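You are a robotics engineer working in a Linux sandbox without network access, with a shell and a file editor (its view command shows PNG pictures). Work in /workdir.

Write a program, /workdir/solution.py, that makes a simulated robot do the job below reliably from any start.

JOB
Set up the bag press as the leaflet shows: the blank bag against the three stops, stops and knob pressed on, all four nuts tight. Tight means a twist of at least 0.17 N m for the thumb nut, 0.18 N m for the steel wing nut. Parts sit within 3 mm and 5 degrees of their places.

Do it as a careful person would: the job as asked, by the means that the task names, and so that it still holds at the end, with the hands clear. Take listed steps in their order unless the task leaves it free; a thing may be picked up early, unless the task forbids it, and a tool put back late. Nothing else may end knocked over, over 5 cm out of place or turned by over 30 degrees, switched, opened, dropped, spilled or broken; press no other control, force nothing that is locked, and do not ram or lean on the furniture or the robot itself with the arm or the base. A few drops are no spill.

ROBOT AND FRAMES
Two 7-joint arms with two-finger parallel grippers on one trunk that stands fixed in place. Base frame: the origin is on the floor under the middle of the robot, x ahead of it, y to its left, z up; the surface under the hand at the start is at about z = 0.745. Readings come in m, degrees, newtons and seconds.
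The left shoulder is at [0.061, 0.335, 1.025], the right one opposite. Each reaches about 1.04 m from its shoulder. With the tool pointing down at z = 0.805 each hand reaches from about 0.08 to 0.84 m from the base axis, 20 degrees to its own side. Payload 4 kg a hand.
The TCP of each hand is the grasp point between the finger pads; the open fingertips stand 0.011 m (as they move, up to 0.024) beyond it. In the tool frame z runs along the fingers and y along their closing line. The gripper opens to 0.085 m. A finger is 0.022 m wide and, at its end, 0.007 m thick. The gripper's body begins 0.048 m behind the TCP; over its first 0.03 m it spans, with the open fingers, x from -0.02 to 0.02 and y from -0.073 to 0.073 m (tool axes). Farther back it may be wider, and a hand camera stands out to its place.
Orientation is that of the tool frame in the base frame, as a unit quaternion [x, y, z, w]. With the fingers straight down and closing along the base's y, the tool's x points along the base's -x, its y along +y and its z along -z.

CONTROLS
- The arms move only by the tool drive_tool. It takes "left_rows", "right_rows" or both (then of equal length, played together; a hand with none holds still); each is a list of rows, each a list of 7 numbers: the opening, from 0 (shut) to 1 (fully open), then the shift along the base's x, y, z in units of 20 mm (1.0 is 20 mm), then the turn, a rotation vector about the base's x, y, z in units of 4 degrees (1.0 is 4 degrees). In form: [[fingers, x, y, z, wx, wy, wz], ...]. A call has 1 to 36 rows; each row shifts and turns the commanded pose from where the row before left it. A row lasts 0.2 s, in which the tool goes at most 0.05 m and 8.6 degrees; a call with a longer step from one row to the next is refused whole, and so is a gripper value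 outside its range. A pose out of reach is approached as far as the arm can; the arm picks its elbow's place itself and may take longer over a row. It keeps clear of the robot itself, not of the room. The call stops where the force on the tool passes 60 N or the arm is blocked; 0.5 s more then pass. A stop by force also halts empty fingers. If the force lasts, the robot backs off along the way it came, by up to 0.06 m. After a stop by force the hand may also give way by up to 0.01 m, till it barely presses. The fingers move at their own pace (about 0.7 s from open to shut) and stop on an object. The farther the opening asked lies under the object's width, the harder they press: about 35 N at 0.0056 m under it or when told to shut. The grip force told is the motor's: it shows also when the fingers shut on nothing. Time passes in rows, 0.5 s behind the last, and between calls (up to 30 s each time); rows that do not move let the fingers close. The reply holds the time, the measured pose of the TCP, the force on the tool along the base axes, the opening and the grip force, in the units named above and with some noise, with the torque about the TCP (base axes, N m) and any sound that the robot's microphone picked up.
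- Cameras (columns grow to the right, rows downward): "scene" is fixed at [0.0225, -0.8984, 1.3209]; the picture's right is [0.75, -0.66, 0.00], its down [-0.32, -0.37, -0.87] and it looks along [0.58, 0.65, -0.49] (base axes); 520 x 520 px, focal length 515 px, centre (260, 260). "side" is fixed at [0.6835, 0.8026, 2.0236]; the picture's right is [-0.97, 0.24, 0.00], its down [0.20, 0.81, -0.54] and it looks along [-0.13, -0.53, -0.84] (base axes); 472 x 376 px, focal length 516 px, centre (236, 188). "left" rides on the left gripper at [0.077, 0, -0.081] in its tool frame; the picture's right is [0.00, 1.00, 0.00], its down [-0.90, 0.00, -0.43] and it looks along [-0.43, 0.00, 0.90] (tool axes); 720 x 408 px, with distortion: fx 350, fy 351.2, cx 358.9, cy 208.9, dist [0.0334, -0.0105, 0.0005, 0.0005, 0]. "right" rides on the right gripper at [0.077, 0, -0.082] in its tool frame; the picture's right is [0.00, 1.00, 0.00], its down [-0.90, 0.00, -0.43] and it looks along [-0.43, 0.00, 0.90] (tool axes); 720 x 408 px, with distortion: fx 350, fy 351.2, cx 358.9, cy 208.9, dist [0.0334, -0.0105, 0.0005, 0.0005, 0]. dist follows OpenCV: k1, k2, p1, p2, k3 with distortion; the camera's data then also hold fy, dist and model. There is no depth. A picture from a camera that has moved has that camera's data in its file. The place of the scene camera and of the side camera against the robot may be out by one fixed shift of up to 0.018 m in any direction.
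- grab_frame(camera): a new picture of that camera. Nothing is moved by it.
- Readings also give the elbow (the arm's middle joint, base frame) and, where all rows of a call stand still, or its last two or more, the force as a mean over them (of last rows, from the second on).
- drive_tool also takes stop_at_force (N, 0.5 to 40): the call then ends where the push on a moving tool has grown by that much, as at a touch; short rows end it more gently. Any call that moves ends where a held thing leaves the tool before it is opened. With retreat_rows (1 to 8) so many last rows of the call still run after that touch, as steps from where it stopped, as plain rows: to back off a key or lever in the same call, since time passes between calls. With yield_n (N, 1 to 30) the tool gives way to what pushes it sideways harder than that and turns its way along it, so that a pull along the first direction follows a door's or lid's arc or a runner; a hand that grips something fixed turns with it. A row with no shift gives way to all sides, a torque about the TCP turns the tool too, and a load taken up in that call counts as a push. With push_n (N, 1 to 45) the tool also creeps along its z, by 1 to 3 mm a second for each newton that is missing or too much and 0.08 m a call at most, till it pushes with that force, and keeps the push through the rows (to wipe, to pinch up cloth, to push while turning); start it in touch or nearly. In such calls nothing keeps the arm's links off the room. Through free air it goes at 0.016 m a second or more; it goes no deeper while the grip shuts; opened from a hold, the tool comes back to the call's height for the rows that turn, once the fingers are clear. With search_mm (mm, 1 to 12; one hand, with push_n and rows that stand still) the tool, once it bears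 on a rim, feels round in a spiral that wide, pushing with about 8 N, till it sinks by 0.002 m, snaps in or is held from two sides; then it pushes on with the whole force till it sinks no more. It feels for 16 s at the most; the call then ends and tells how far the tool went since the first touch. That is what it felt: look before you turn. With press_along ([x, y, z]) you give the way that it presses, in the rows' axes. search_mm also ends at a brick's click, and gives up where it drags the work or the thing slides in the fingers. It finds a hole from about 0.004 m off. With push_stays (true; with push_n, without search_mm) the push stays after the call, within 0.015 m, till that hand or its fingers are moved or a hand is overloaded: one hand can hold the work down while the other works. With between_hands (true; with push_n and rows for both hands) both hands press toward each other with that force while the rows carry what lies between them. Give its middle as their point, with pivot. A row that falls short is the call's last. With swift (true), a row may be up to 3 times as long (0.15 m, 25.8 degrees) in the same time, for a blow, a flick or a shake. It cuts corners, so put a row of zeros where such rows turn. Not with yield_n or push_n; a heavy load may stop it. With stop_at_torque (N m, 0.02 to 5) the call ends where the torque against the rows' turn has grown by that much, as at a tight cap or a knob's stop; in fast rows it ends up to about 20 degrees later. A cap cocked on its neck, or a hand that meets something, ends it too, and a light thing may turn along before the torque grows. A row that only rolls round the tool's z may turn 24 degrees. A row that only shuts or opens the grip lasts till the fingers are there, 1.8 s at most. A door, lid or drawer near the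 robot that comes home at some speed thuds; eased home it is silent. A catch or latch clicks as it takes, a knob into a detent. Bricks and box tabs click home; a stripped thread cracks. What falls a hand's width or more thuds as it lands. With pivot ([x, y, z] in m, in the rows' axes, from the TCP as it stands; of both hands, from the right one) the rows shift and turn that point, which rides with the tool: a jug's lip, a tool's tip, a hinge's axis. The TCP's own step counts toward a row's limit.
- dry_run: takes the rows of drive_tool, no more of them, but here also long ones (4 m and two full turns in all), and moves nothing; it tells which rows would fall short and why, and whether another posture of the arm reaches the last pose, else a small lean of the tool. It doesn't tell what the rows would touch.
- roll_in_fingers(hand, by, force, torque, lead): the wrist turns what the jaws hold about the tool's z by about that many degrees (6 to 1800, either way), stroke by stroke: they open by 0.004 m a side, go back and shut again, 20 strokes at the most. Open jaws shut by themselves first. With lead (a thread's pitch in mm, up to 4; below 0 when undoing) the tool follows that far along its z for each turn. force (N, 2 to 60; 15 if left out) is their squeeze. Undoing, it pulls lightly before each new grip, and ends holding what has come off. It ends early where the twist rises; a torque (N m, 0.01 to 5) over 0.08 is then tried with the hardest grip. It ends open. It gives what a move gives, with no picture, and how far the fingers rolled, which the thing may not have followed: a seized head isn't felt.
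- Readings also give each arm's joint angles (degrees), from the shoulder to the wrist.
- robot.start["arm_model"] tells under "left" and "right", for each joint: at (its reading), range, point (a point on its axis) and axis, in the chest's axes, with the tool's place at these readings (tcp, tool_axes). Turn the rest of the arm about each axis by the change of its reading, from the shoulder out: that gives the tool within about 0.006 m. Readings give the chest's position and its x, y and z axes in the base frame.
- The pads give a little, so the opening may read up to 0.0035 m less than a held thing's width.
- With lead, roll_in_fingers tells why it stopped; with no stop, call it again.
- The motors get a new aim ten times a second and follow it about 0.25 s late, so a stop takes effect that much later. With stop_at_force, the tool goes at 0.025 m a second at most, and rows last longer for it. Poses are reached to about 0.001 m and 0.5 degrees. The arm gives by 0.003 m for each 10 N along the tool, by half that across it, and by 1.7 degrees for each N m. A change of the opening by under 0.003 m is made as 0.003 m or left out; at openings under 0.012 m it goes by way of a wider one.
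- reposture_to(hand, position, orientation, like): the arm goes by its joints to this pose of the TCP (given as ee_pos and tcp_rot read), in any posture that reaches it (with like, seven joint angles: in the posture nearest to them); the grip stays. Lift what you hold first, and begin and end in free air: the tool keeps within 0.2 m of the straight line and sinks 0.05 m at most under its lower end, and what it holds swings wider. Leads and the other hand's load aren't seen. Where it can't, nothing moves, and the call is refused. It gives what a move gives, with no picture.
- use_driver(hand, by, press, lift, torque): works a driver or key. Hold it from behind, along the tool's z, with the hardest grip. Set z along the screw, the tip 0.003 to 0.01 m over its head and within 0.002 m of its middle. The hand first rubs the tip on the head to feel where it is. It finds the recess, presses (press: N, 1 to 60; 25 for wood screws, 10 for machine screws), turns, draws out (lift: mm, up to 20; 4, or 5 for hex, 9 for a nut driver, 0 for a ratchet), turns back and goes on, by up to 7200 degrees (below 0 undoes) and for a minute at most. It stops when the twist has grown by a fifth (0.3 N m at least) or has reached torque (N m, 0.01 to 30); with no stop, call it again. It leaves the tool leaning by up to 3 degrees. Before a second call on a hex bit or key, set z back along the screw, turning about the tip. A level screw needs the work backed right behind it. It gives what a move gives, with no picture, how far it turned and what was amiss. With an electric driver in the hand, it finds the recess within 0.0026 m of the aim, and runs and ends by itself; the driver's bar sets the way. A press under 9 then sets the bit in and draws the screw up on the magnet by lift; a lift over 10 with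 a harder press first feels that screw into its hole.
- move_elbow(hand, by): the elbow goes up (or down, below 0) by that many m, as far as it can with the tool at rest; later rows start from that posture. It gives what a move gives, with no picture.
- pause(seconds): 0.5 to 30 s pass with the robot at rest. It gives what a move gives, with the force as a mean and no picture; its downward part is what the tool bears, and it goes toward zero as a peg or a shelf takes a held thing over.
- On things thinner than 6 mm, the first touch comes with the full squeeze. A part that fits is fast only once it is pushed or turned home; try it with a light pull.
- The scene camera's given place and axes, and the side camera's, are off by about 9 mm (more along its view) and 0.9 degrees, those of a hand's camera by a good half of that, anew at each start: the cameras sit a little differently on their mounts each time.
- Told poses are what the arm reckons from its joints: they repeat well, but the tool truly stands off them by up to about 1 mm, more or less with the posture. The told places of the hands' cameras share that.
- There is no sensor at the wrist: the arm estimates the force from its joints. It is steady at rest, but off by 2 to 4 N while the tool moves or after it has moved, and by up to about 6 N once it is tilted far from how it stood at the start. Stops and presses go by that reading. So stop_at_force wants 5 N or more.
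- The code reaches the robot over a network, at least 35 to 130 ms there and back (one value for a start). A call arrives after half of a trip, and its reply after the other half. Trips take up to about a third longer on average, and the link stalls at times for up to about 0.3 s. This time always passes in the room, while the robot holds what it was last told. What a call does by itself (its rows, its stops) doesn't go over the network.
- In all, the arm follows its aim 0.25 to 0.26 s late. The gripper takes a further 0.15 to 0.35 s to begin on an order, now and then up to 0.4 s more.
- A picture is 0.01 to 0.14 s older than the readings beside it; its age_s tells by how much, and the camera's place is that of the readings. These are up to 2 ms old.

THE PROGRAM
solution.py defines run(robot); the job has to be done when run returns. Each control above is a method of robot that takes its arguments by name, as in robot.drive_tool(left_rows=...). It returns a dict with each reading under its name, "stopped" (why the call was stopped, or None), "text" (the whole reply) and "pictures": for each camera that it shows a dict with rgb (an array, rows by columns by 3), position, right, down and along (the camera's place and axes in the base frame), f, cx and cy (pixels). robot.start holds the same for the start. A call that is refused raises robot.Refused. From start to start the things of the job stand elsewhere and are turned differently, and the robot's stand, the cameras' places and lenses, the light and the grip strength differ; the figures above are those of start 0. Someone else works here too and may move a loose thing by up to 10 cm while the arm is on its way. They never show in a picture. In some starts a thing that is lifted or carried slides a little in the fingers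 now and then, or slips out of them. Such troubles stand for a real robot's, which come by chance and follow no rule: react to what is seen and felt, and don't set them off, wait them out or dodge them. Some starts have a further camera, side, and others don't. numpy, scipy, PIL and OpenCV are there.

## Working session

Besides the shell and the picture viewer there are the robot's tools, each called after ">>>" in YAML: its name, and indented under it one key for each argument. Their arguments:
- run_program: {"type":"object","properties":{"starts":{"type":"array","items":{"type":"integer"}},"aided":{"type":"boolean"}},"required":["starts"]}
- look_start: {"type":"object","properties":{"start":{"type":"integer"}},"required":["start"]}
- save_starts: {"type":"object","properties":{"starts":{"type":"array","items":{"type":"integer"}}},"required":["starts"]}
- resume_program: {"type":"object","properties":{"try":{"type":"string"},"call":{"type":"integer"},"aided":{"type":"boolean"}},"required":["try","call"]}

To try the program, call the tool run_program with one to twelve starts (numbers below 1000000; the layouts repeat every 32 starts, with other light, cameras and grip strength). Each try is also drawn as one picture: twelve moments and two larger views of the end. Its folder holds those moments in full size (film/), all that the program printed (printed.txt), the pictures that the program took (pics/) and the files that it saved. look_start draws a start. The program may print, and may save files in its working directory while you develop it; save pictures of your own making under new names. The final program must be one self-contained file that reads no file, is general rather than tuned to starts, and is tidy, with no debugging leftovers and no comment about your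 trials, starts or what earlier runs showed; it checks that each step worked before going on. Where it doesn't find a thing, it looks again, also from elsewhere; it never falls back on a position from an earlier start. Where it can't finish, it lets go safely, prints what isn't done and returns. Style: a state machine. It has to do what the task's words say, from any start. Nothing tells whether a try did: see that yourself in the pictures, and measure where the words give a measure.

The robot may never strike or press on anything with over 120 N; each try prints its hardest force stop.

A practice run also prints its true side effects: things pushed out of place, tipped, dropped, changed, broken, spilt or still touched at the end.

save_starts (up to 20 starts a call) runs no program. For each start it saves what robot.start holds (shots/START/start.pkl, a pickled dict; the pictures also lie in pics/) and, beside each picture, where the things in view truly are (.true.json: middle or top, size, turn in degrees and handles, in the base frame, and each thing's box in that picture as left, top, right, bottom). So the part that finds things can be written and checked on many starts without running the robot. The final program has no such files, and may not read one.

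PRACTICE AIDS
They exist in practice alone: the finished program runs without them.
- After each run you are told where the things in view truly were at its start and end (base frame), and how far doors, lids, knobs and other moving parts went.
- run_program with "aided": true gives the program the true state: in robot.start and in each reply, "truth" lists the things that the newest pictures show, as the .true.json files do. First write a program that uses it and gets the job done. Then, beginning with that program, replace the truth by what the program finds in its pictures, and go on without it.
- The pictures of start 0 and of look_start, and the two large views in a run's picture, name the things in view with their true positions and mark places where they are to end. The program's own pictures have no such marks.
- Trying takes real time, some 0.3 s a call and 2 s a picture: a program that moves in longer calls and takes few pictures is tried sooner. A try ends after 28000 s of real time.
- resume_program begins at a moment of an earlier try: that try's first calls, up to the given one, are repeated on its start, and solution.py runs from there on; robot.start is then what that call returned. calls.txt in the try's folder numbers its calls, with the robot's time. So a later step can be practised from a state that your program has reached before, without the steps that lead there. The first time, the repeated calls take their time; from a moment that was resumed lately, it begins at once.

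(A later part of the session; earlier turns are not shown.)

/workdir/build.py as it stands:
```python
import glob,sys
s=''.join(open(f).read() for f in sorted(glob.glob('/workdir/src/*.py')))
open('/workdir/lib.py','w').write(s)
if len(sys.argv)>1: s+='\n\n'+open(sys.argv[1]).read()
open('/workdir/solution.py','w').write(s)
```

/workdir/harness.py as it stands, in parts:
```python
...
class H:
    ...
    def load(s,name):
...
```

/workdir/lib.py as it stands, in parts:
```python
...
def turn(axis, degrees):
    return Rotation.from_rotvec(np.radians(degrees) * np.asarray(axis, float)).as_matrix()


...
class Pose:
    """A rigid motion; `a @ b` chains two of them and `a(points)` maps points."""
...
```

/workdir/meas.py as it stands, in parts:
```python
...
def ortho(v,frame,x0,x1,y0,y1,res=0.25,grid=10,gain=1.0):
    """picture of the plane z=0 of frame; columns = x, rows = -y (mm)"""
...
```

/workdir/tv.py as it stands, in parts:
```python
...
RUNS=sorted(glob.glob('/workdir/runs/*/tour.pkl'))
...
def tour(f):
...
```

```bash
cd /workdir && cat harness.py && cat mon.py meas.py | head -80 && ls exp runs
```

```text
"""dev harness for physics experiments"""
import pickle,os,time
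from lib import *
from meas import draw
def truth(r):
    T=r['truth']; return T['things'] if isinstance(T,dict) else T
class H:
    def __init__(s,robot):
        s.robot=robot; dummy=pickle.load(open('/workdir/shots/0/start.pkl','rb'))['pictures']; robot.start['pictures']={**dummy,**(robot.start.get('pictures') or {})}; s.R,s.L=Arm(robot,'right'),Arm(robot,'left'); s.w=World(); s.n=0
    def save(s,name):
        d={a.side:(a.mount.p,a.mount.R,a.grey,a.aim.p,a.aim.R,a.yaw,a.asked_opening,a.told_camera.p,a.told_camera.R) for a in (s.R,s.L)}
        d['things']=[(t.kind.name,t.pose.p,t.pose.R,t.rating,t.seated) for t in [s.w.plate,s.w.mat]+s.w.things]
        pickle.dump(d,open(f'/workdir/tmp/state_{name}.pkl','wb')); print('saved',name,'t',s.R.reply['t'],s.L.reply['t'])
    def load(s,name):
        import lib
        d=pickle.load(open(f'/workdir/tmp/state_{name}.pkl','rb')); K={k.name:k for k in vars(lib).values() if isinstance(k,Kind)}
        for a in (s.R,s.L):
            v=d[a.side]; a.mount=Pose(v[0],v[1]); a.grey=v[2]; a.aim=Pose(v[3],v[4]); a.yaw=v[5]; a.asked_opening=v[6]; a.told_camera=Pose(v[7],v[8])
        ts=[]
        for n,p,R,r,se in d['things']:
            t=Thing(K[n],Pose(p,R),r); t.seated=se; ts.append(t)
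        s.w.plate,s.w.mat=ts[:2]; s.w.things=ts[2:]
    def go(s,a,pose,load=None,**kw):
        way=route(s.w,a,pose,load)
        if way is None: print('NO ROUTE',np.round(pose.p,3)); way=[a.aim.raised(max(0,.95-a.aim.p[2])),pose.raised(max(0,.95-pose.p[2])),pose]
        ok=a.move(*way,**kw)
        if not ok: print('MISS',a.reply['stopped'],np.round(a.pose.p-pose.p,4))
    def look(s,a,target,span,yaw=None,*but):
        s.go(a,viewpoint(s.w,a,np.array(target),span,yaw,*but)); return a.look()
    def show(s,v,*pairs,tag=''):
        s.n+=1; cv2.imwrite(f'v{s.n:02d}_{tag}.png',draw(v,pairs[0][0],pairs[0][1],400,40,pairs[1:]))
    def survey(s):
        T=truth(s.robot.start); bag=[t for t in T if 'bag' in t['name']][0]; w=s.w
        P=placed(bag['centre'][0]-.159,bag['centre'][1]-.32,.772,-90)
        w.plate=Thing(PLATE,P); w.mat=Thing(MAT,P@placed(.0004,.0972,-.018))
        w.things=[Thing(EASEL,P@placed(.0405,.1832,-.018)),Thing(HOLDER,P@placed(.3105,.1515,-.018)),Thing(BAG_STAND,P@placed(-.32,.156,-.018))]
        for t in T:
            c=np.array(t['centre'])
            if 'bag' in t['name']: w.things.append(Thing(BAG,Pose(c,P.R@turn(X,93))))
            for n,k in (('hinge bar',BAR),('printing screen',SCREEN),('squeegee',SQUEEGEE)):
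                if n in t['name']:
                    R=turn(Z,t['yaw']); p=c-R@k.shape.centre; p[2]=.754; w.things.append(Thing(k,Pose(p,R)))
        for a in (s.R,s.L): a.unwind()
        V={}
        for a,spots in ((s.L,[(-.33,-.05,-90),(-.33,.1,0),(-.33,-.05,0),(-.1,0,30),(-.33,-.05,90)]),(s.R,[(.36,-.08,-90),(.38,.2,-90),(.38,.2,0),(.38,.02,0),(.38,-.13,0),(.36,-.05,90),(0,0,45)])):
            pics=[]
            for x,y,yaw in spots:
                s.go(a,viewpoint(w,a,P((x,y,-.018)),.28,yaw)); pics.append(a.picture())
            print(a.side,'calibrated',calibrate(a,pics,.754),np.round(a.mount.p*1e3,1))
            V[a]=[a.view(p) for p in pics]
            spots=w.mat.pose(np.c_[np.random.default_rng(0).uniform(-1,1,(500,2))*(.46,.28),np.zeros(500)])
            cols=np.vstack([v.sample(v.project(spots[v.sees(spots)])[None])[0] for v in V[a]])
            a.grey=np.median(cols/cols.mean(1,keepdims=True),0)
            for v in V[a]: v.grey=a.grey
            if a is s.L: a.move(Pose((.35,.55,1.05),DOWN))
        w.plate.pose=fit(w.dress(V[s.R]),PLATE_SHAPE,P,(5,5,.5,.05,.05,1))
        for t in w.all(BAR,SCREEN): t.pose=fit(w.dress(V[s.L],t),t.shape,t.pose,RESTING)
        for t in w.all(SQUEEGEE): t.pose=fit(w.dress(V[s.R],t),t.shape,t.pose,FREE)
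        w.spot_small_parts(V[s.R],SMALL_KINDS)
        print([(t.kind.name,np.round(t.pose.p,3).tolist(),round(t.pose.yaw),round(t.pose.tilt),round(float(t.rating),2)) for t in [w.plate]+w.things])
    def inspect(s,a,t):
        a.asked_opening=FULL_OPENING; v1=s.look(a,t.place,.17 if t.kind in SMALL_KINDS else .24,None,t); a.move(a.aim.shifted(a.aim.R[:,1]*.05)); v2=a.look()
        V=s.w.dress([v1,v2],t)
        if t.kind in SMALL_KINDS:
            s.w.things.remove(t); n=s.w.identify(V,[t.kind],t.place,True,[t]); s.w.things.append(t); z0=n.pose.p[2]; s.w.settle(n,(v1.pose.p+v2.pose.p)/2); print('z seen',round(z0,4))
        else: n=sighting(V,t.kind,fit(V,t.shape,t.pose,FREE if t.kind in (BAG,SQUEEGEE) else RESTING))
        print('inspect',t.kind.name,np.round((n.place-t.place)*1e3,1),round(n.pose.tilt,1),round(n.rating,2),np.round(n.pose.p,4)); t.pose=n.pose
    def pick(s,a,t,goal,easy=15):
        w=s.w; st=End(w,a,t,t.pose,footing(t.kind,t.pose,w.ground(t.place[None])[0],30)); en=End(w,a,t,goal,footing(t.kind,goal,w.ground(goal.p[None])[0],easy))
        tr=cheapest_transfer(a,st,en); tool=tr.start@tr.grasp
        print('plan',round(tr.cost,2),'w',tr.width,'pick',np.round(tool.p,3),np.round(yaw_and_lean(tool.R)[1]),round(yaw_and_lean(tool.R)[0]),'place',np.round(yaw_and_lean((tr.goal@tr.grasp).R)[1]))
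        a.asked_opening=tr.width+2*PLAY
        s.go(a,tool.raised(.04)); a.move(tool,pace=.008,stop_at_force=12)
        a.set_opening(max(0,tr.width-.008)); print('gripped',a.opening,a.reply[a.side+'_gripper_force'],a.force)
        t.in_hand=a.pose.inv@tr.start; a.move(a.aim.raised(.04),pace=.02)
        return tr
    def inhand(s,a,t,v,slack=(2,.4,1.5,.5,2,.5)):
        p0=v.hand@t.in_hand; p=fit([v],t.shape,p0,slack,axes=v.hand.R)
        print('in hand',np.round(v.hand.R.T@(p(t.shape.centre)-p0(t.shape.centre))*1e3,2),np.round(v.hand.R.T@rotation_vector(p.R@p0.R.T),1),round(edge_score([v],t.shape,p),2))
        t.in_hand=v.hand.inv@p; t.pose=p
    def hover(s,a,t,goal,entry,pins,base):
        tool=(goal@t.in_hand.inv).raised(entry+.018); tool=tool.shifted(-unit(tool.R[:,0]*(1,1,0))*.05)
        s.go(a,tool,t); v=a.look(); s.inhand(a,t,v)
        V=s.w.dress([v],*([base] if base is not s.w.plate else []))
        b=fit(V,base.shape,base.pose,(2,2,.3,.05,.05,.5)); b2=fit(V,pins,b,(1.5,1.5,.2,.02,.02,.2),(4,3,2,2))
        local=base.pose.inv@goal; print('base',np.round(((b@local).p-goal.p)*1e3,2),'pins',np.round(((b2@local).p-goal.p)*1e3,2),round(edge_score(V,pins,b2),2))
        s.show(V[0],(pins,b2),tag='pins'); s.show(v,(t.shape,t.pose),tag='held')
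        return b2@local
    def down(s,a,t,goal,entry,force=12,extra=.002):
        tool=goal@t.in_hand.inv
        a.move(tool.raised(entry+.018),tool.raised(entry+.003),pace=.02); f0=a.force
        ok=a.move(tool.raised(-extra),pace=.002,stop_at_force=force)
        print('down',ok,np.round((a.pose.p-tool.p)*1e3,2),np.round(a.force-f0,1),a.reply['text'].split('\n')[0][:200] if not ok else '',a.reply.get('sound'))
    def release(s,a,t,width):
        t.pose=a.pose@t.in_hand; a.set_opening(width+2*PLAY); a.move(a.aim.raised(.05),pace=.02); t.seated=True
def pins_near(x,y,r=20): return Shape([p for p in PLATE_PINS if np.hypot(*(p[:,:2].mean(0)-(x,y)))<r],step=.7)

def rep(a,tag,ref=None):
    t=a.reply['text']; i=t.find('chest axes'); tail=t[t.find('\n',i)+1:] if '\n' in t[i:] else ''
    print(tag,'t',a.reply['t'],np.round((a.pose.p-(ref.p if ref else 0))*1e3,1),'yaw',round(yaw_and_lean(a.pose.R)[0],1),'F',a.force,'T',a.reply[a.side+'_ft_torque'],'op',a.opening,'|',tail.replace('\n',' / ')[:420])
def seek(s,a,t,goal,entry,off=(0,0,0),push=12):
    tool=(goal@t.in_hand.inv)
    a.move(tool.raised(entry+.018),tool.raised(entry+.002).shifted(np.array(off)*MM),pace=.02); rep(a,'above',tool)
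    a.drive(a.rows([a.aim]*2),push_n=push,search_mm=4,press_along=[0,0,-1]); rep(a,'search',tool); a.take_pose_as_aim()
    return tool
H.seek=seek

def tell(h,a,name='thumb nut',cam='scene'):
    r=h.robot.grab_frame(camera=cam); print('   truth',[(t['centre'],t.get('yaw'),t.get('tilt')) for t in truth(r) if name in t['name']])
import sys,glob,cv2
from dev import montage
fs=[f for a in sys.argv[3:] for f in sorted(glob.glob(a))]
montage([cv2.imread(f) for f in fs],int(sys.argv[1]),'/workdir/tmp/a.png',float(sys.argv[2]))
print([f.split('/')[-1] for f in fs])
import sys,pickle; sys.path.insert(0,'/workdir'); sys.path.insert(0,'/workdir/src')
from a_geom import *
from dev import montage, load
def baviews(h): 
    V=[View(c) for c in pickle.load(open(f'/workdir/tmp/ba_{h}.pkl','rb'))]
    return V
def draw(view,shape,pose,s=4,pad=10,extra=(),gain=1.0):
    uv=view.project(pose(shape.corners)); lo=np.maximum(uv.min(0)-pad,0).astype(int); hi=np.minimum(uv.max(0)+pad,view.size).astype(int)
    if (hi<=lo+2).any(): return np.zeros((10,10,3),np.uint8)
    if s>20: s=s/max(hi-lo)
    im=cv2.resize(cv2.convertScaleAbs(view.rgb[lo[1]:hi[1],lo[0]:hi[0],::-1],alpha=gain),None,fx=s,fy=s,interpolation=cv2.INTER_CUBIC)
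    for sh,po in [(shape,pose)]+list(extra):
      for p in shown_edges(view,sh,po)[2]:
        cv2.circle(im,tuple(np.round(((p-lo+0.5)*s-0.5)*8).astype(int)),8,(255,0,255),-1,cv2.LINE_AA,3)
    return im
def near(V,shape,pose,n=6,dmax=0.3,vmax=275):
    c=pose(shape.centre); L=[v for v in V if v.within(v.project(c),20) and v.project(c)[1]<vmax and np.linalg.norm(v.pose.p-c)<dmax]
    return sorted(L,key=lambda v:np.linalg.norm(v.pose.p-c))[:n]
def tune(build,th,insts,slack=(5,5,5,.01,.01,5),passes=3,fixed=(),rng=(1.5,0.7,0.4)):
    th=dict(th)
    for it in range(passes):
        sh=build(**th)
        insts=[(V,fit(V,sh,p,slack,(8,6,4,3,2,2) if it==0 else (3,2,2))) for V,p in insts]
        for k in th:
            if k in fixed: continue
            ds=np.linspace(-1,1,9)*min(rng[min(it,len(rng)-1)],max(0.4*abs(th[k]),0.3)); sc=[]
            for d in ds:
                s=build(**{**th,k:th[k]+d}); sc.append(sum(edge_score(V,s,p) for V,p in insts))
            th[k]=round(th[k]+ds[np.argmax(sc)],2)
    sh=build(**th)
    insts=[(V,fit(V,sh,p,slack,(2,2))) for V,p in insts]
    print({k:float(v) for k,v in th.items()})
    for V,p in insts: print('  ',len(V),np.round(p.p,4),round(p.yaw,2),round(p.tilt,2),round(edge_score(V,sh,p),3))
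    return sh,insts
def ortho(v,frame,x0,x1,y0,y1,res=0.25,grid=10,gain=1.0):
    """picture of the plane z=0 of frame; columns = x, rows = -y (mm)"""
    gx,gy=np.meshgrid(np.arange(x0,x1,res),np.arange(y1,y0,-res))
    uv=v.project(frame(np.stack([gx,gy,gx*0],-1)*MM)).astype(np.float32)
    im=cv2.convertScaleAbs(cv2.remap(v.rgb[:,:,::-1],uv[...,0],uv[...,1],cv2.INTER_CUBIC),alpha=gain)
    for x in range(int(np.ceil(x0/grid))*grid,int(x1),grid):
        c=int(round((x-x0)/res)); im[::4,c]=(0,255,255); cv2.putText(im,str(x),(c+1,10),0,0.35,(0,0,255))
    for y in range(int(np.ceil(y0/grid+.01))*grid,int(y1),grid):
        c=int(round((y1-y)/res)); im[c,::4]=(0,255,255); cv2.putText(im,str(y),(0,c-1),0,0.35,(0,0,255))
    return im
exp:
arm1.py
p1.py
p2.py
p3.py
p4.py
p5.py
survey.py
tour.py

runs:
003_start0
004_start1
005_start0
006_start0
007_start0
008_start34
008_start36
009_start32
009_start39
009_start42
009_start46
009_start47
009_start51
009_start53
009_start55
009_start57
009_start59
009_start62
009_start63
010_start59
011_start59
012_start59
013_start59
014_start59
015_start59
016_start59
017_start59
018_start64
018_start68
018_start74
018_start79
018_start85
018_start87
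018_start94
018_start95
```

View /workdir/start0/pics/000_side.png

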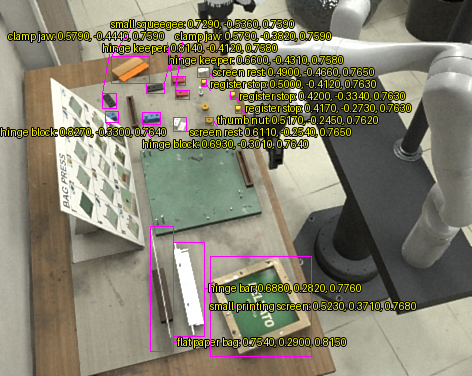

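```bash
cd /workdir && ls tmp/*.png *.png 2>/dev/null | head -40; ls runs/018_start64; sed -n 1,12p runs/017_start59/calls.txt | cut -c1-220; cat exp/p5.py x.sh; cat dev.py
```

```text
tmp/b.png
calls.txt
film
film.png
mounts.pkl
pics
printed.txt
solution.py
tour.pkl
1 8.4 s reposture_to
2 15.6 s reposture_to
3 18.6 s drive_tool
4 18.8 s grab_frame
5 21.9 s drive_tool
6 21.9 s grab_frame
7 23.4 s drive_tool
8 23.5 s grab_frame
9 26.1 s drive_tool
10 26.1 s grab_frame
11 28.5 s drive_tool
12 28.6 s grab_frame
def run(robot):
    h=H(robot); h.load('s59_nut2'); a=h.R; w=h.w; a.take_pose_as_aim(); ref=a.pose; T=time.time()
    a.read(robot.roll_in_fingers(hand='right',by=720,force=15,torque=0.3,lead=1.0)); rep(a,'roll',ref); print('real',round(time.time()-T)); tell(h,a); a.take_pose_as_aim()
    a.asked_opening=.036; a.move(a.aim.turned(turn(Z,wrap(60-a.yaw)),a.aim.p)); a.set_opening(0); rep(a,'shut',ref)
    for i in range(6):
        a.move(a.aim.turned(turn(Z,-4),a.aim.p)); print('  tq',a.reply['right_ft_torque'],round(yaw_and_lean(a.pose.R)[0]-a.yaw,2))
    tell(h,a); a.set_opening(.04); print('  tq open',a.reply['right_ft_torque']); a.move(a.aim.raised(.06),opening=FULL_OPENING)
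    # other nut: leaning strokes
    nut=[t for t in w.all(THUMB_NUT) if t.pose.p[1]<-.1][0]
    def see():
        v=h.look(a,nut.place,.16,0,nut); a.move(a.aim.shifted(a.aim.R[:,1]*.05)); V=w.dress([v,a.look()],nut)
        nut.pose=fit(V,nut.shape,nut.pose,(2,2,4,3,3,.01)); print('nut',np.round(nut.pose.p,4),round(nut.pose.tilt,1)); h.show(V[0],(nut.shape,nut.pose))
    see(); c=nut.pose.p.copy(); c[0]-=.001; c[2]=.772+.0355
    def tool(az,z):
        R=turn(Z,az)@turn(Y,-22)@DOWN
        return Pose(c+Z*(z+.0106)+R[:,2]*(.005-fingertip(.0234)),R)
    a.asked_opening=.034; h.go(a,tool(50,.04)); a.move(tool(50,0),pace=.01); z=0; T=time.time()
    for i in range(24):
        a.set_opening(.020); z-=.00028
        ok=a.move(*[tool(50-10*k,z) for k in range(1,11)],swing=8.5,stop_at_torque=.25,yield_n=4) if i%2 else a.move(*[tool(50-10*k,z) for k in range(1,11)],swing=8.5,stop_at_torque=.25)
        if i<4 or not ok or i>17: rep(a,f'stroke{i} {ok}',tool(-50,z))
        if not ok and i>3: break
        a.set_opening(.034); a.move(*[tool(-50+20*k,z) for k in range(0,6)])
    print('real',round(time.time()-T))
    a.set_opening(.034); a.move(a.aim.raised(.06),opening=FULL_OPENING); see()
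#!/bin/bash
# build an experiment that uses harness.py
cd /workdir; python3 build.py
(echo "import sys; sys.path.insert(0,'/workdir')"; echo "from harness import *"; cat $1) > solution.py
import numpy as np, cv2, json, glob
from scipy.spatial.transform import Rotation as Rot
DOWN=Rot.from_quat([0,1,0,0])
def load(f):
    c=json.load(open(f.replace('.png','.json'))); c['rgb']=cv2.imread(f)[:,:,::-1].copy(); return c
def Kd(c): return np.array([[c['f'],0,c['cx']],[0,c.get('fy',c['f']),c['cy']],[0,0,1.]]),np.array(c.get('dist',[0]*5),float)
def Rm(c): return np.array([c['right'],c['down'],c['along']],float)
def ray(c,uv):
    K,d=Kd(c); n=cv2.undistortPoints(np.array(uv,float).reshape(-1,1,2),K,d).reshape(-1,2)
    r=np.c_[n,np.ones(len(n))]@Rm(c); return r/np.linalg.norm(r,axis=1)[:,None]
def proj(c,P):
    K,d=Kd(c); X=(np.array(P,float).reshape(-1,3)-c['position'])@Rm(c).T
    return cv2.projectPoints(X,np.zeros(3),np.zeros(3),K,d)[0].reshape(-1,2)
def onz(c,uv,z):
    r=ray(c,uv); p=np.array(c['position']); return p+r*((z-p[2])/r[:,2])[:,None]
def tri(obs):
    A=np.zeros((3,3));b=np.zeros(3)
    for c,uv in obs:
        r=ray(c,uv)[0]; M=np.eye(3)-np.outer(r,r); A+=M; b+=M@np.array(c['position'])
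    return np.linalg.solve(A,b)
class A:
    def __init__(s,robot):
        s.r=robot; s.last=robot.start
    def pose(s,h): return np.array(s.last[h+'_ee_pos']),Rot.from_quat(s.last[h+'_tcp_rot'])
    def go(s,h,p,R,o=1.0,step=0.04,**kw):
        p0,R0=s.pose(h); d=np.array(p)-p0; w=(R*R0.inv()).as_rotvec(degrees=True)
        n=int(max(1,np.ceil(np.linalg.norm(d)/step),np.ceil(np.linalg.norm(w)/8)))
        rows=[[o,*(d/n/0.02),*(w/n/4)]]*n
        rows=[[float(x) for x in r] for r in rows]
        s.last=s.r.drive_tool(**{h+'_rows':rows},**kw)
        p1,R1=s.pose(h)
        print(h,np.round(p1-p,4),np.round((R1*R.inv()).as_rotvec(degrees=True),2),s.last['stopped'],s.last[h+'_contact_force'],s.last[h+'_opening'],s.last[h+'_joint angles'])
def yawR(yaw,tilt=0):
    return Rot.from_euler('z',yaw,degrees=True)*Rot.from_euler('y',tilt,degrees=True)*DOWN
def view(a,h,T,yaw,tilt,d,row=-5):
    R=yawR(yaw,tilt); ang=np.radians(25.5+row)
    dirv=R.apply([-np.sin(ang),0,np.cos(ang)])
    cam=np.array(T)-dirv*d; p=cam-R.apply([0.077,0,-0.081])
    a.go(h,p,R); a.r.grab_frame(camera=h)
def montage(ims,cols,out,s=1.0):
    ims=[cv2.resize(i,None,fx=s,fy=s,interpolation=cv2.INTER_CUBIC if s>1 else cv2.INTER_AREA) for i in ims]
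    H=max(i.shape[0] for i in ims);W=max(i.shape[1] for i in ims)
    ims=[cv2.copyMakeBorder(i,0,H-i.shape[0],0,W-i.shape[1],cv2.BORDER_CONSTANT) for i in ims]
    while len(ims)%cols: ims.append(ims[0]*0)
    cv2.imwrite(out,np.vstack([np.hstack(ims[i:i+cols]) for i in range(0,len(ims),cols)]))
```

```bash
cd /workdir && ls runs/018_start64/pics | head -50; ls runs/00[3-7]*/pics | head -80; cat > tmp/leaf.py <<'E'
from tv import *
from meas import ortho
import pickle
n,V,T,P=tour([r for r in RUNS if 'start74' in r][0])
W=pickle.load(open('tmp/world_74.pkl','rb'))
e=[Pose(p,R) for k,p,R,r in W if 'easel' in k][0]
fr=e@Pose((0,0,.003),turn(X,60))
a=ortho(V['left'][-1],fr,-210,30,0,297,.3,1000); b=ortho(V['right'][-1],fr,30,210,0,297,.3,1000)
cv2.imwrite('tmp/a.png',np.hstack([a,b]))
E
./py tmp/leaf.py 2>&1 | tail -3
```

```text
000_left.json
000_left.png
000_right.json
000_right.png
000_scene.json
000_scene.png
000_side.json
000_side.png
003_left.json
003_left.png
006_right.json
006_right.png
008_left.json
008_left.png
011_left.json
011_left.png
013_left.json
013_left.png
016_left.json
016_left.png
018_left.json
018_left.png
020_left.json
020_left.png
023_left.json
023_left.png
027_right.json
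027_right.png
030_right.json
030_right.png
032_right.json
032_right.png
034_right.json
034_right.png
037_right.json
037_right.png
039_right.json
039_right.png
042_right.json
042_right.png
044_right.json
044_right.png
runs/003_start0/pics:
000_left.json
000_left.png
000_right.json
000_right.png
000_scene.json
000_scene.png
000_side.json
000_side.png
003_right.json
003_right.png
006_right.json
006_right.png
008_right.json
008_right.png
010_right.json
010_right.png
013_right.json
013_right.png

runs/004_start1/pics:
000_left.json
000_left.png
000_right.json
000_right.png
000_scene.json
000_scene.png
000_side.json
000_side.png
009_right.json
009_right.png
011_right.json
011_right.png
013_right.json
013_right.png
015_right.json
015_right.png
017_right.json
017_right.png
020_right.json
020_right.png
022_right.json
022_right.png
024_right.json
024_right.png
026_right.json
026_right.png
029_right.json
029_right.png
031_right.json
031_right.png
033_right.json
033_right.png
035_right.json
035_right.png
037_right.json
037_right.png
040_right.json
040_right.png

runs/005_start0/pics:
000_left.json
000_left.png
000_right.json
000_right.png
000_scene.json
000_scene.png
000_side.json
000_side.png
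003_right.json
003_right.png
006_right.json
006_right.png
008_right.json
008_right.png
010_right.json
010_right.png
013_right.json
013_right.png
015_right.json
```

View /workdir/tmp/a.png

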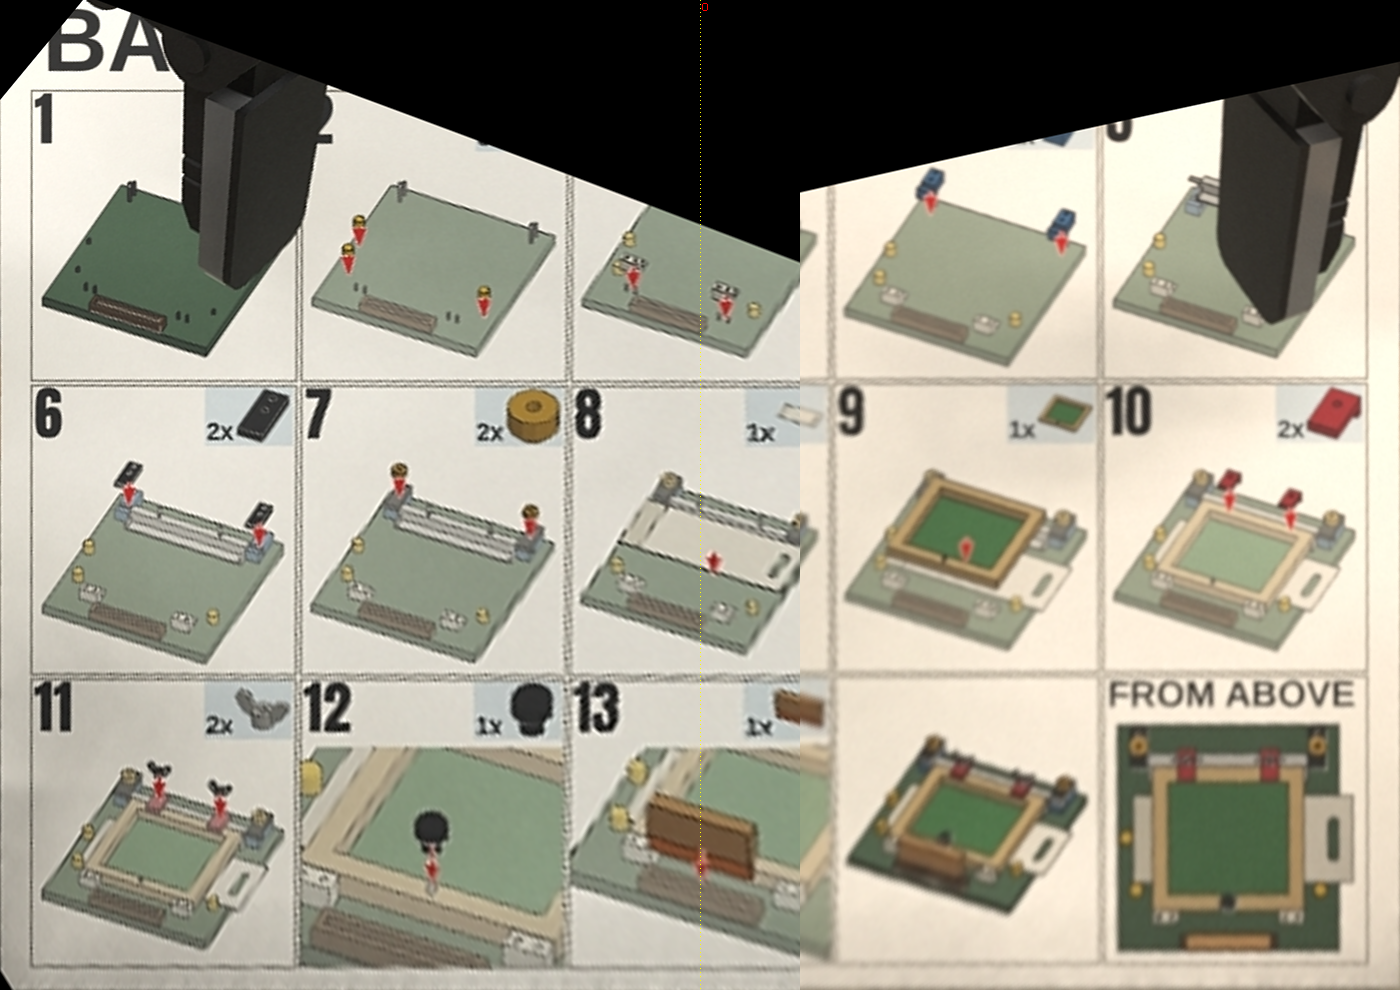

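```bash
cd /workdir && cut -c1-330 runs/017_start59/printed.txt | head -50; sed -n 1,60p runs/017_start59/calls.txt | tail -5; tail -5 runs/017_start59/calls.txt; cut -c1-300 runs/014_start59/printed.txt | tail -30
```

```text
roll t 610.2 [ 0.2 -0.5 -0.2] yaw 18.3 F [-0.9  1.1 -0.4] T [0.05, -0.13, -0.05] op 0.0346 | stops so far: 2, the hardest at 60 N / fingers rolled: 203.0 / strokes: 4 / stopped: the twist at the wrist rose to the torque asked for
real 53
   truth [([0.568, 0.038, 0.81], -95.0, 0)]
shut t 613.5 [ 0.5 -1.  -0.8] yaw 60.3 F [-1.5  1.7 -0.8] T [-0.3, -0.32, 0.0] op 0.0224 | stops so far: 2, the hardest at 60 N
  tq [0.05, -0.02, 0.2] 0.87
  tq [0.05, -0.11, 0.31] 0.87
  tq [-0.2, -0.3, 0.21] 0.82
  tq [-0.31, -0.26, 0.39] 0.92
  tq [-0.07, -0.08, 0.21] 0.75
  tq [0.26, -0.1, 0.13] 0.72
   truth [([0.568, 0.038, 0.81], -105.0, 0)]
  tq open [0.01, 0.08, -0.04]
nut [ 0.569  -0.1976  0.8079] 1.1
stroke0 True t 637.5 [-0.5 -0.3 -0.6] yaw -49.9 F [-2.3 -0.9 -0.4] T [0.36, -0.33, -0.01] op 0.024 | stops so far: 2, the hardest at 60 N
stroke1 False t 652.3 [-2.1 -1.9  0.1] yaw -40.2 F [-3.7  0.4  0. ] T [0.17, -0.34, 0.08] op 0.0237 | stops so far: 2, the hardest at 60 N / stopped in row 19 (right hand): the torque grew by the amount asked; the commanded pose is now the measured one
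stroke2 True t 665.8 [-0.4 -0.8  0.2] yaw -50.2 F [-4.2 -3.1 -0.1] T [0.23, -0.51, 0.05] op 0.0224 | stops so far: 2, the hardest at 60 N
stroke3 True t 678.1 [-0.6 -0.2 -0.1] yaw -50.3 F [-4.6  0.8  0.4] T [0.23, -0.06, 0.13] op 0.0221 | stops so far: 2, the hardest at 60 N
stroke14 False t 811.5 [-2.8 -1.4  0.4] yaw -36.0 F [-4.8  1.5  0. ] T [0.11, -0.42, 0.08] op 0.0221 | stops so far: 2, the hardest at 60 N / stopped in row 18 (right hand): the torque grew by the amount asked; the commanded pose is now the measured one
real 260
nut [ 0.5689 -0.1983  0.8038] 1.1
56 106.5 s drive_tool
57 107.7 s drive_tool
58 111.6 s drive_tool
59 111.7 s grab_frame
60 112.7 s drive_tool
261 814.0 s drive_tool
262 816.2 s drive_tool
263 816.3 s grab_frame
264 817.2 s drive_tool
265 817.3 s grab_frame
gripped 0.032 40.0 [-1.3  0.8  1. ]
in hand [-1.58 -0.52  0.72] [ 0.1  0.3 -0.1] 0.7
base [-0.29  0.21 -0.56] pins [-0.69  0.8  -0.57] 0.71
above t 126.6 [ 0.3 -0.1 15.1] yaw 0.2 F [-1.4  0.5  1.1] T [-0.03, -0.07, 0.0] op 0.032 | stops so far: 2, the hardest at 60 N
search t 131.8 [-1.6 -0.3 -0.5] yaw 0.0 F [-0.1  1.9  0.7] T [-0.25, -0.14, -0.04] op 0.032 | stops so far: 2, the hardest at 60 N / stopped in row 2 (right hand): it sank and bears again, or is held from two sides; the commanded pose is now the measured one
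z seen 0.7536
inspect hinge block [0.2 0.1 0.7] 0.0 1.16 [ 0.5883 -0.2822  0.754 ]
plan 0.44 w 0.024 pick [ 0.588 -0.29   0.785] [ 5. -0.  0.] -95 place [ 0.  5. -0.]
gripped 0.024 40.3 [-1.4  0.9  0.9]
in hand [-1.54  0.14  1.53] [-0.  -0.2 -0.1] 0.69
base [-0.53  1.23 -0.01] pins [-0.38  0.59 -0.01] 0.51
above t 152.4 [ 0.  -1.2 42. ] yaw -0.3 F [-0.5  1.2 -0.5] T [-0.23, -0.09, -0.02] op 0.024 | stops so far: 2, the hardest at 60 N
search t 161.2 [-3.3  0.2 -1.2] yaw -0.1 F [-1.1 -0.7  1.6] T [0.06, -0.2, 0.0] op 0.024 | stops so far: 2, the hardest at 60 N / stopped in row 2 (right hand): it sank and bears again, or is held from two sides; the commanded pose is now the measured one
z seen 0.752
inspect keeper [ 0.2 -0.7  1.8] 0.0 1.26 [ 0.6635 -0.4213  0.754 ]
plan 1.2 w 0.024 pick [ 0.668 -0.427  0.782] [ 0. -0.  0.] -49 place [ 0.  0. -0.]
gripped 0.024 40.0 [1.  1.3 3. ]
in hand [-2.35 -1.05  1.5 ] [-0.1  0.4  0.1] 0.76
base [-0.53 -0.2   0.02] pins [-0.5   0.45  0.02] 0.52
above t 180.7 [ 0.1  1.4 20.8] yaw -0.1 F [-0.4  0.7  1.6] T [-0.08, 0.04, 0.0] op 0.024 | stops so far: 2, the hardest at 60 N
search t 185.9 [-2.9  0.5 -1.2] yaw -0.1 F [-0.7  1.   1.9] T [-0.14, -0.09, -0.03] op 0.024 | stops so far: 2, the hardest at 60 N / stopped in row 2 (right hand): it sank and bears again, or is held from two sides; the commanded pose is now the measured one
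z seen 0.7537
inspect thumb nut [ 0.5 -0.7  2. ] 0.0 1.28 [ 0.3686 -0.3532  0.754 ]
plan 0.37 w 0.0234 pick [ 0.37  -0.354  0.783] [ 4.  3. -0.] -48 place [-5.  0.  0.]
gripped 0.024 39.8 [-1.8  1.8  1.1]
in hand [-1.27 -0.36  0.51] [-0.1  0.3  0. ] 0.8
base [ 1.2   0.77 -0.  ] pins [-0.25  0.96 -0.  ] 0.48
above t 206.3 [ 0.1  0.3 10.8] yaw 90.6 F [-1.2  0.5  0.4] T [0.0, -0.01, -0.04] op 0.024 | stops so far: 2, the hardest at 60 N
search t 217.4 [-1.7 -1.   5.3] yaw 90.6 F [-1.2  1.2  0.1] T [-0.13, -0.14, -0.04] op 0.024 | stops so far: 2, the hardest at 60 N / stopped in row 2 (right hand): it sank and bears again, or is held from two sides; the commanded pose is now the measured one
saved s59_nut t 217.4 52.5
```

```bash
cd /workdir && cut -c1-260 runs/013_start59/printed.txt | grep -v "^z seen\|^plan\|^gripped" | tail -32; cut -c1-260 runs/014_start59/printed.txt | head -24
```

```text
Traceback (most recent call last):
  File "solution.py", line 4, in run
    h=H(robot); h.load('s59_survey'); a=h.R; w=h.w
  File "/workdir/harness.py", line 9, in __init__
    s.robot=robot; s.R,s.L=Arm(robot,'right'),Arm(robot,'left'); s.w=World(); s.n=0
                                              ~~~^^^^^^^^^^^^^^
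  File "/workdir/lib.py", line 662, in __init__
    self.told_camera = self.pose.inv @ View(robot.start["pictures"][side]).told
                                            ~~~~~~~~~~~~~~~~~~~~~~~^^^^^^
KeyError: 'left'
z seen 0.7526
inspect stop [ 1.2 -0.6  2.6] 0.0 1.02 [ 0.2659 -0.369   0.754 ]
plan 1.61 w 0.0178 pick [ 0.269 -0.369  0.783] [ 0. 10. -0.] -2 place [-10.   0.   0.]
gripped 0.0179 30.6 [0.7 1.7 0.8]
in hand [-1.04  0.34  0.57] [0.  1.2 0. ] 0.52
base [ 0.94  0.78 -0.03] pins [-0.09  0.99 -0.04] 0.45
above t 68.9 [-0.2 -0.5 10.4] yaw 90.0 F [-1.4 -0.3  1.5] T [-0.04, -0.15, 0.06] op 0.0179 | 
search t 73.4 [-1.6  0.2  1. ] yaw 90.1 F [-0.1 -0.7  2.1] T [0.01, 0.01, -0.07] op 0.0179 | stopped in row 2 (right hand): it sank and bears again, or is held from two sides; the commanded pose is now the measured one
press t 74.7 [-1.2  0.5 -1.9] yaw 90.2 F [-2.1  0.4  1.6] T [0.02, -0.17, -0.01] op 0.0176 | stops so far: 1, the hardest at 60 N / stopped in row 4 (right hand): the force on the tool passed its limit at 60 N (the readings are from after the stop); the comman
z seen 0.7526
inspect stop [ 0.6 -0.2  2.7] 0.0 1.02 [ 0.2812 -0.4178  0.754 ]
plan 0.96 w 0.0178 pick [ 0.284 -0.419  0.783] [ 3.  9. -0.] -19 place [-10.   0.   0.]
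gripped 0.0176 26.9 [-0.5 -0.2  2.4]
in hand [-0.47  0.19  0.13] [-0.  -0.1  0. ] 0.43
base [ 1.    0.91 -0.54] pins [ 0.79  0.7  -0.54] 0.26
above t 96.0 [ 1.7 -0.7  9.3] yaw 89.3 F [-2.1 -0.3  0.9] T [0.03, -0.28, -0.03] op 0.0176 | stops so far: 1, the hardest at 60 N
search t 103.8 [-2.5  0.3  0.7] yaw 89.2 F [0.3 0.  1.3] T [0.14, 0.03, -0.19] op 0.0176 | stops so far: 1, the hardest at 60 N / stopped in row 2 (right hand): it sank and bears again, or is held from two sides; the commanded pose is now the measured one
press t 105.4 [-2.1  1.1 -1.9] yaw 89.2 F [-0.7 -0.4  0.5] T [0.15, -0.06, -0.13] op 0.0176 | heard: snap / stops so far: 2, the hardest at 60 N / stopped in row 6 (right hand): the force on the tool passed its limit at 60 N (the readings are from after the st
z seen 0.7518
inspect rest [-0.3  0.9  1.2] 0.0 1.22 [ 0.5459 -0.5404  0.754 ]
plan 0.2 w 0.032 pick [ 0.546 -0.54   0.782] [ 0.  0. -0.] 108 place [ 0.  0. -0.]
gripped 0.032 40.0 [-1.3  0.8  1. ]
in hand [-1.58 -0.52  0.72] [ 0.1  0.3 -0.1] 0.7
base [-0.29  0.21 -0.56] pins [-0.69  0.8  -0.57] 0.71
```

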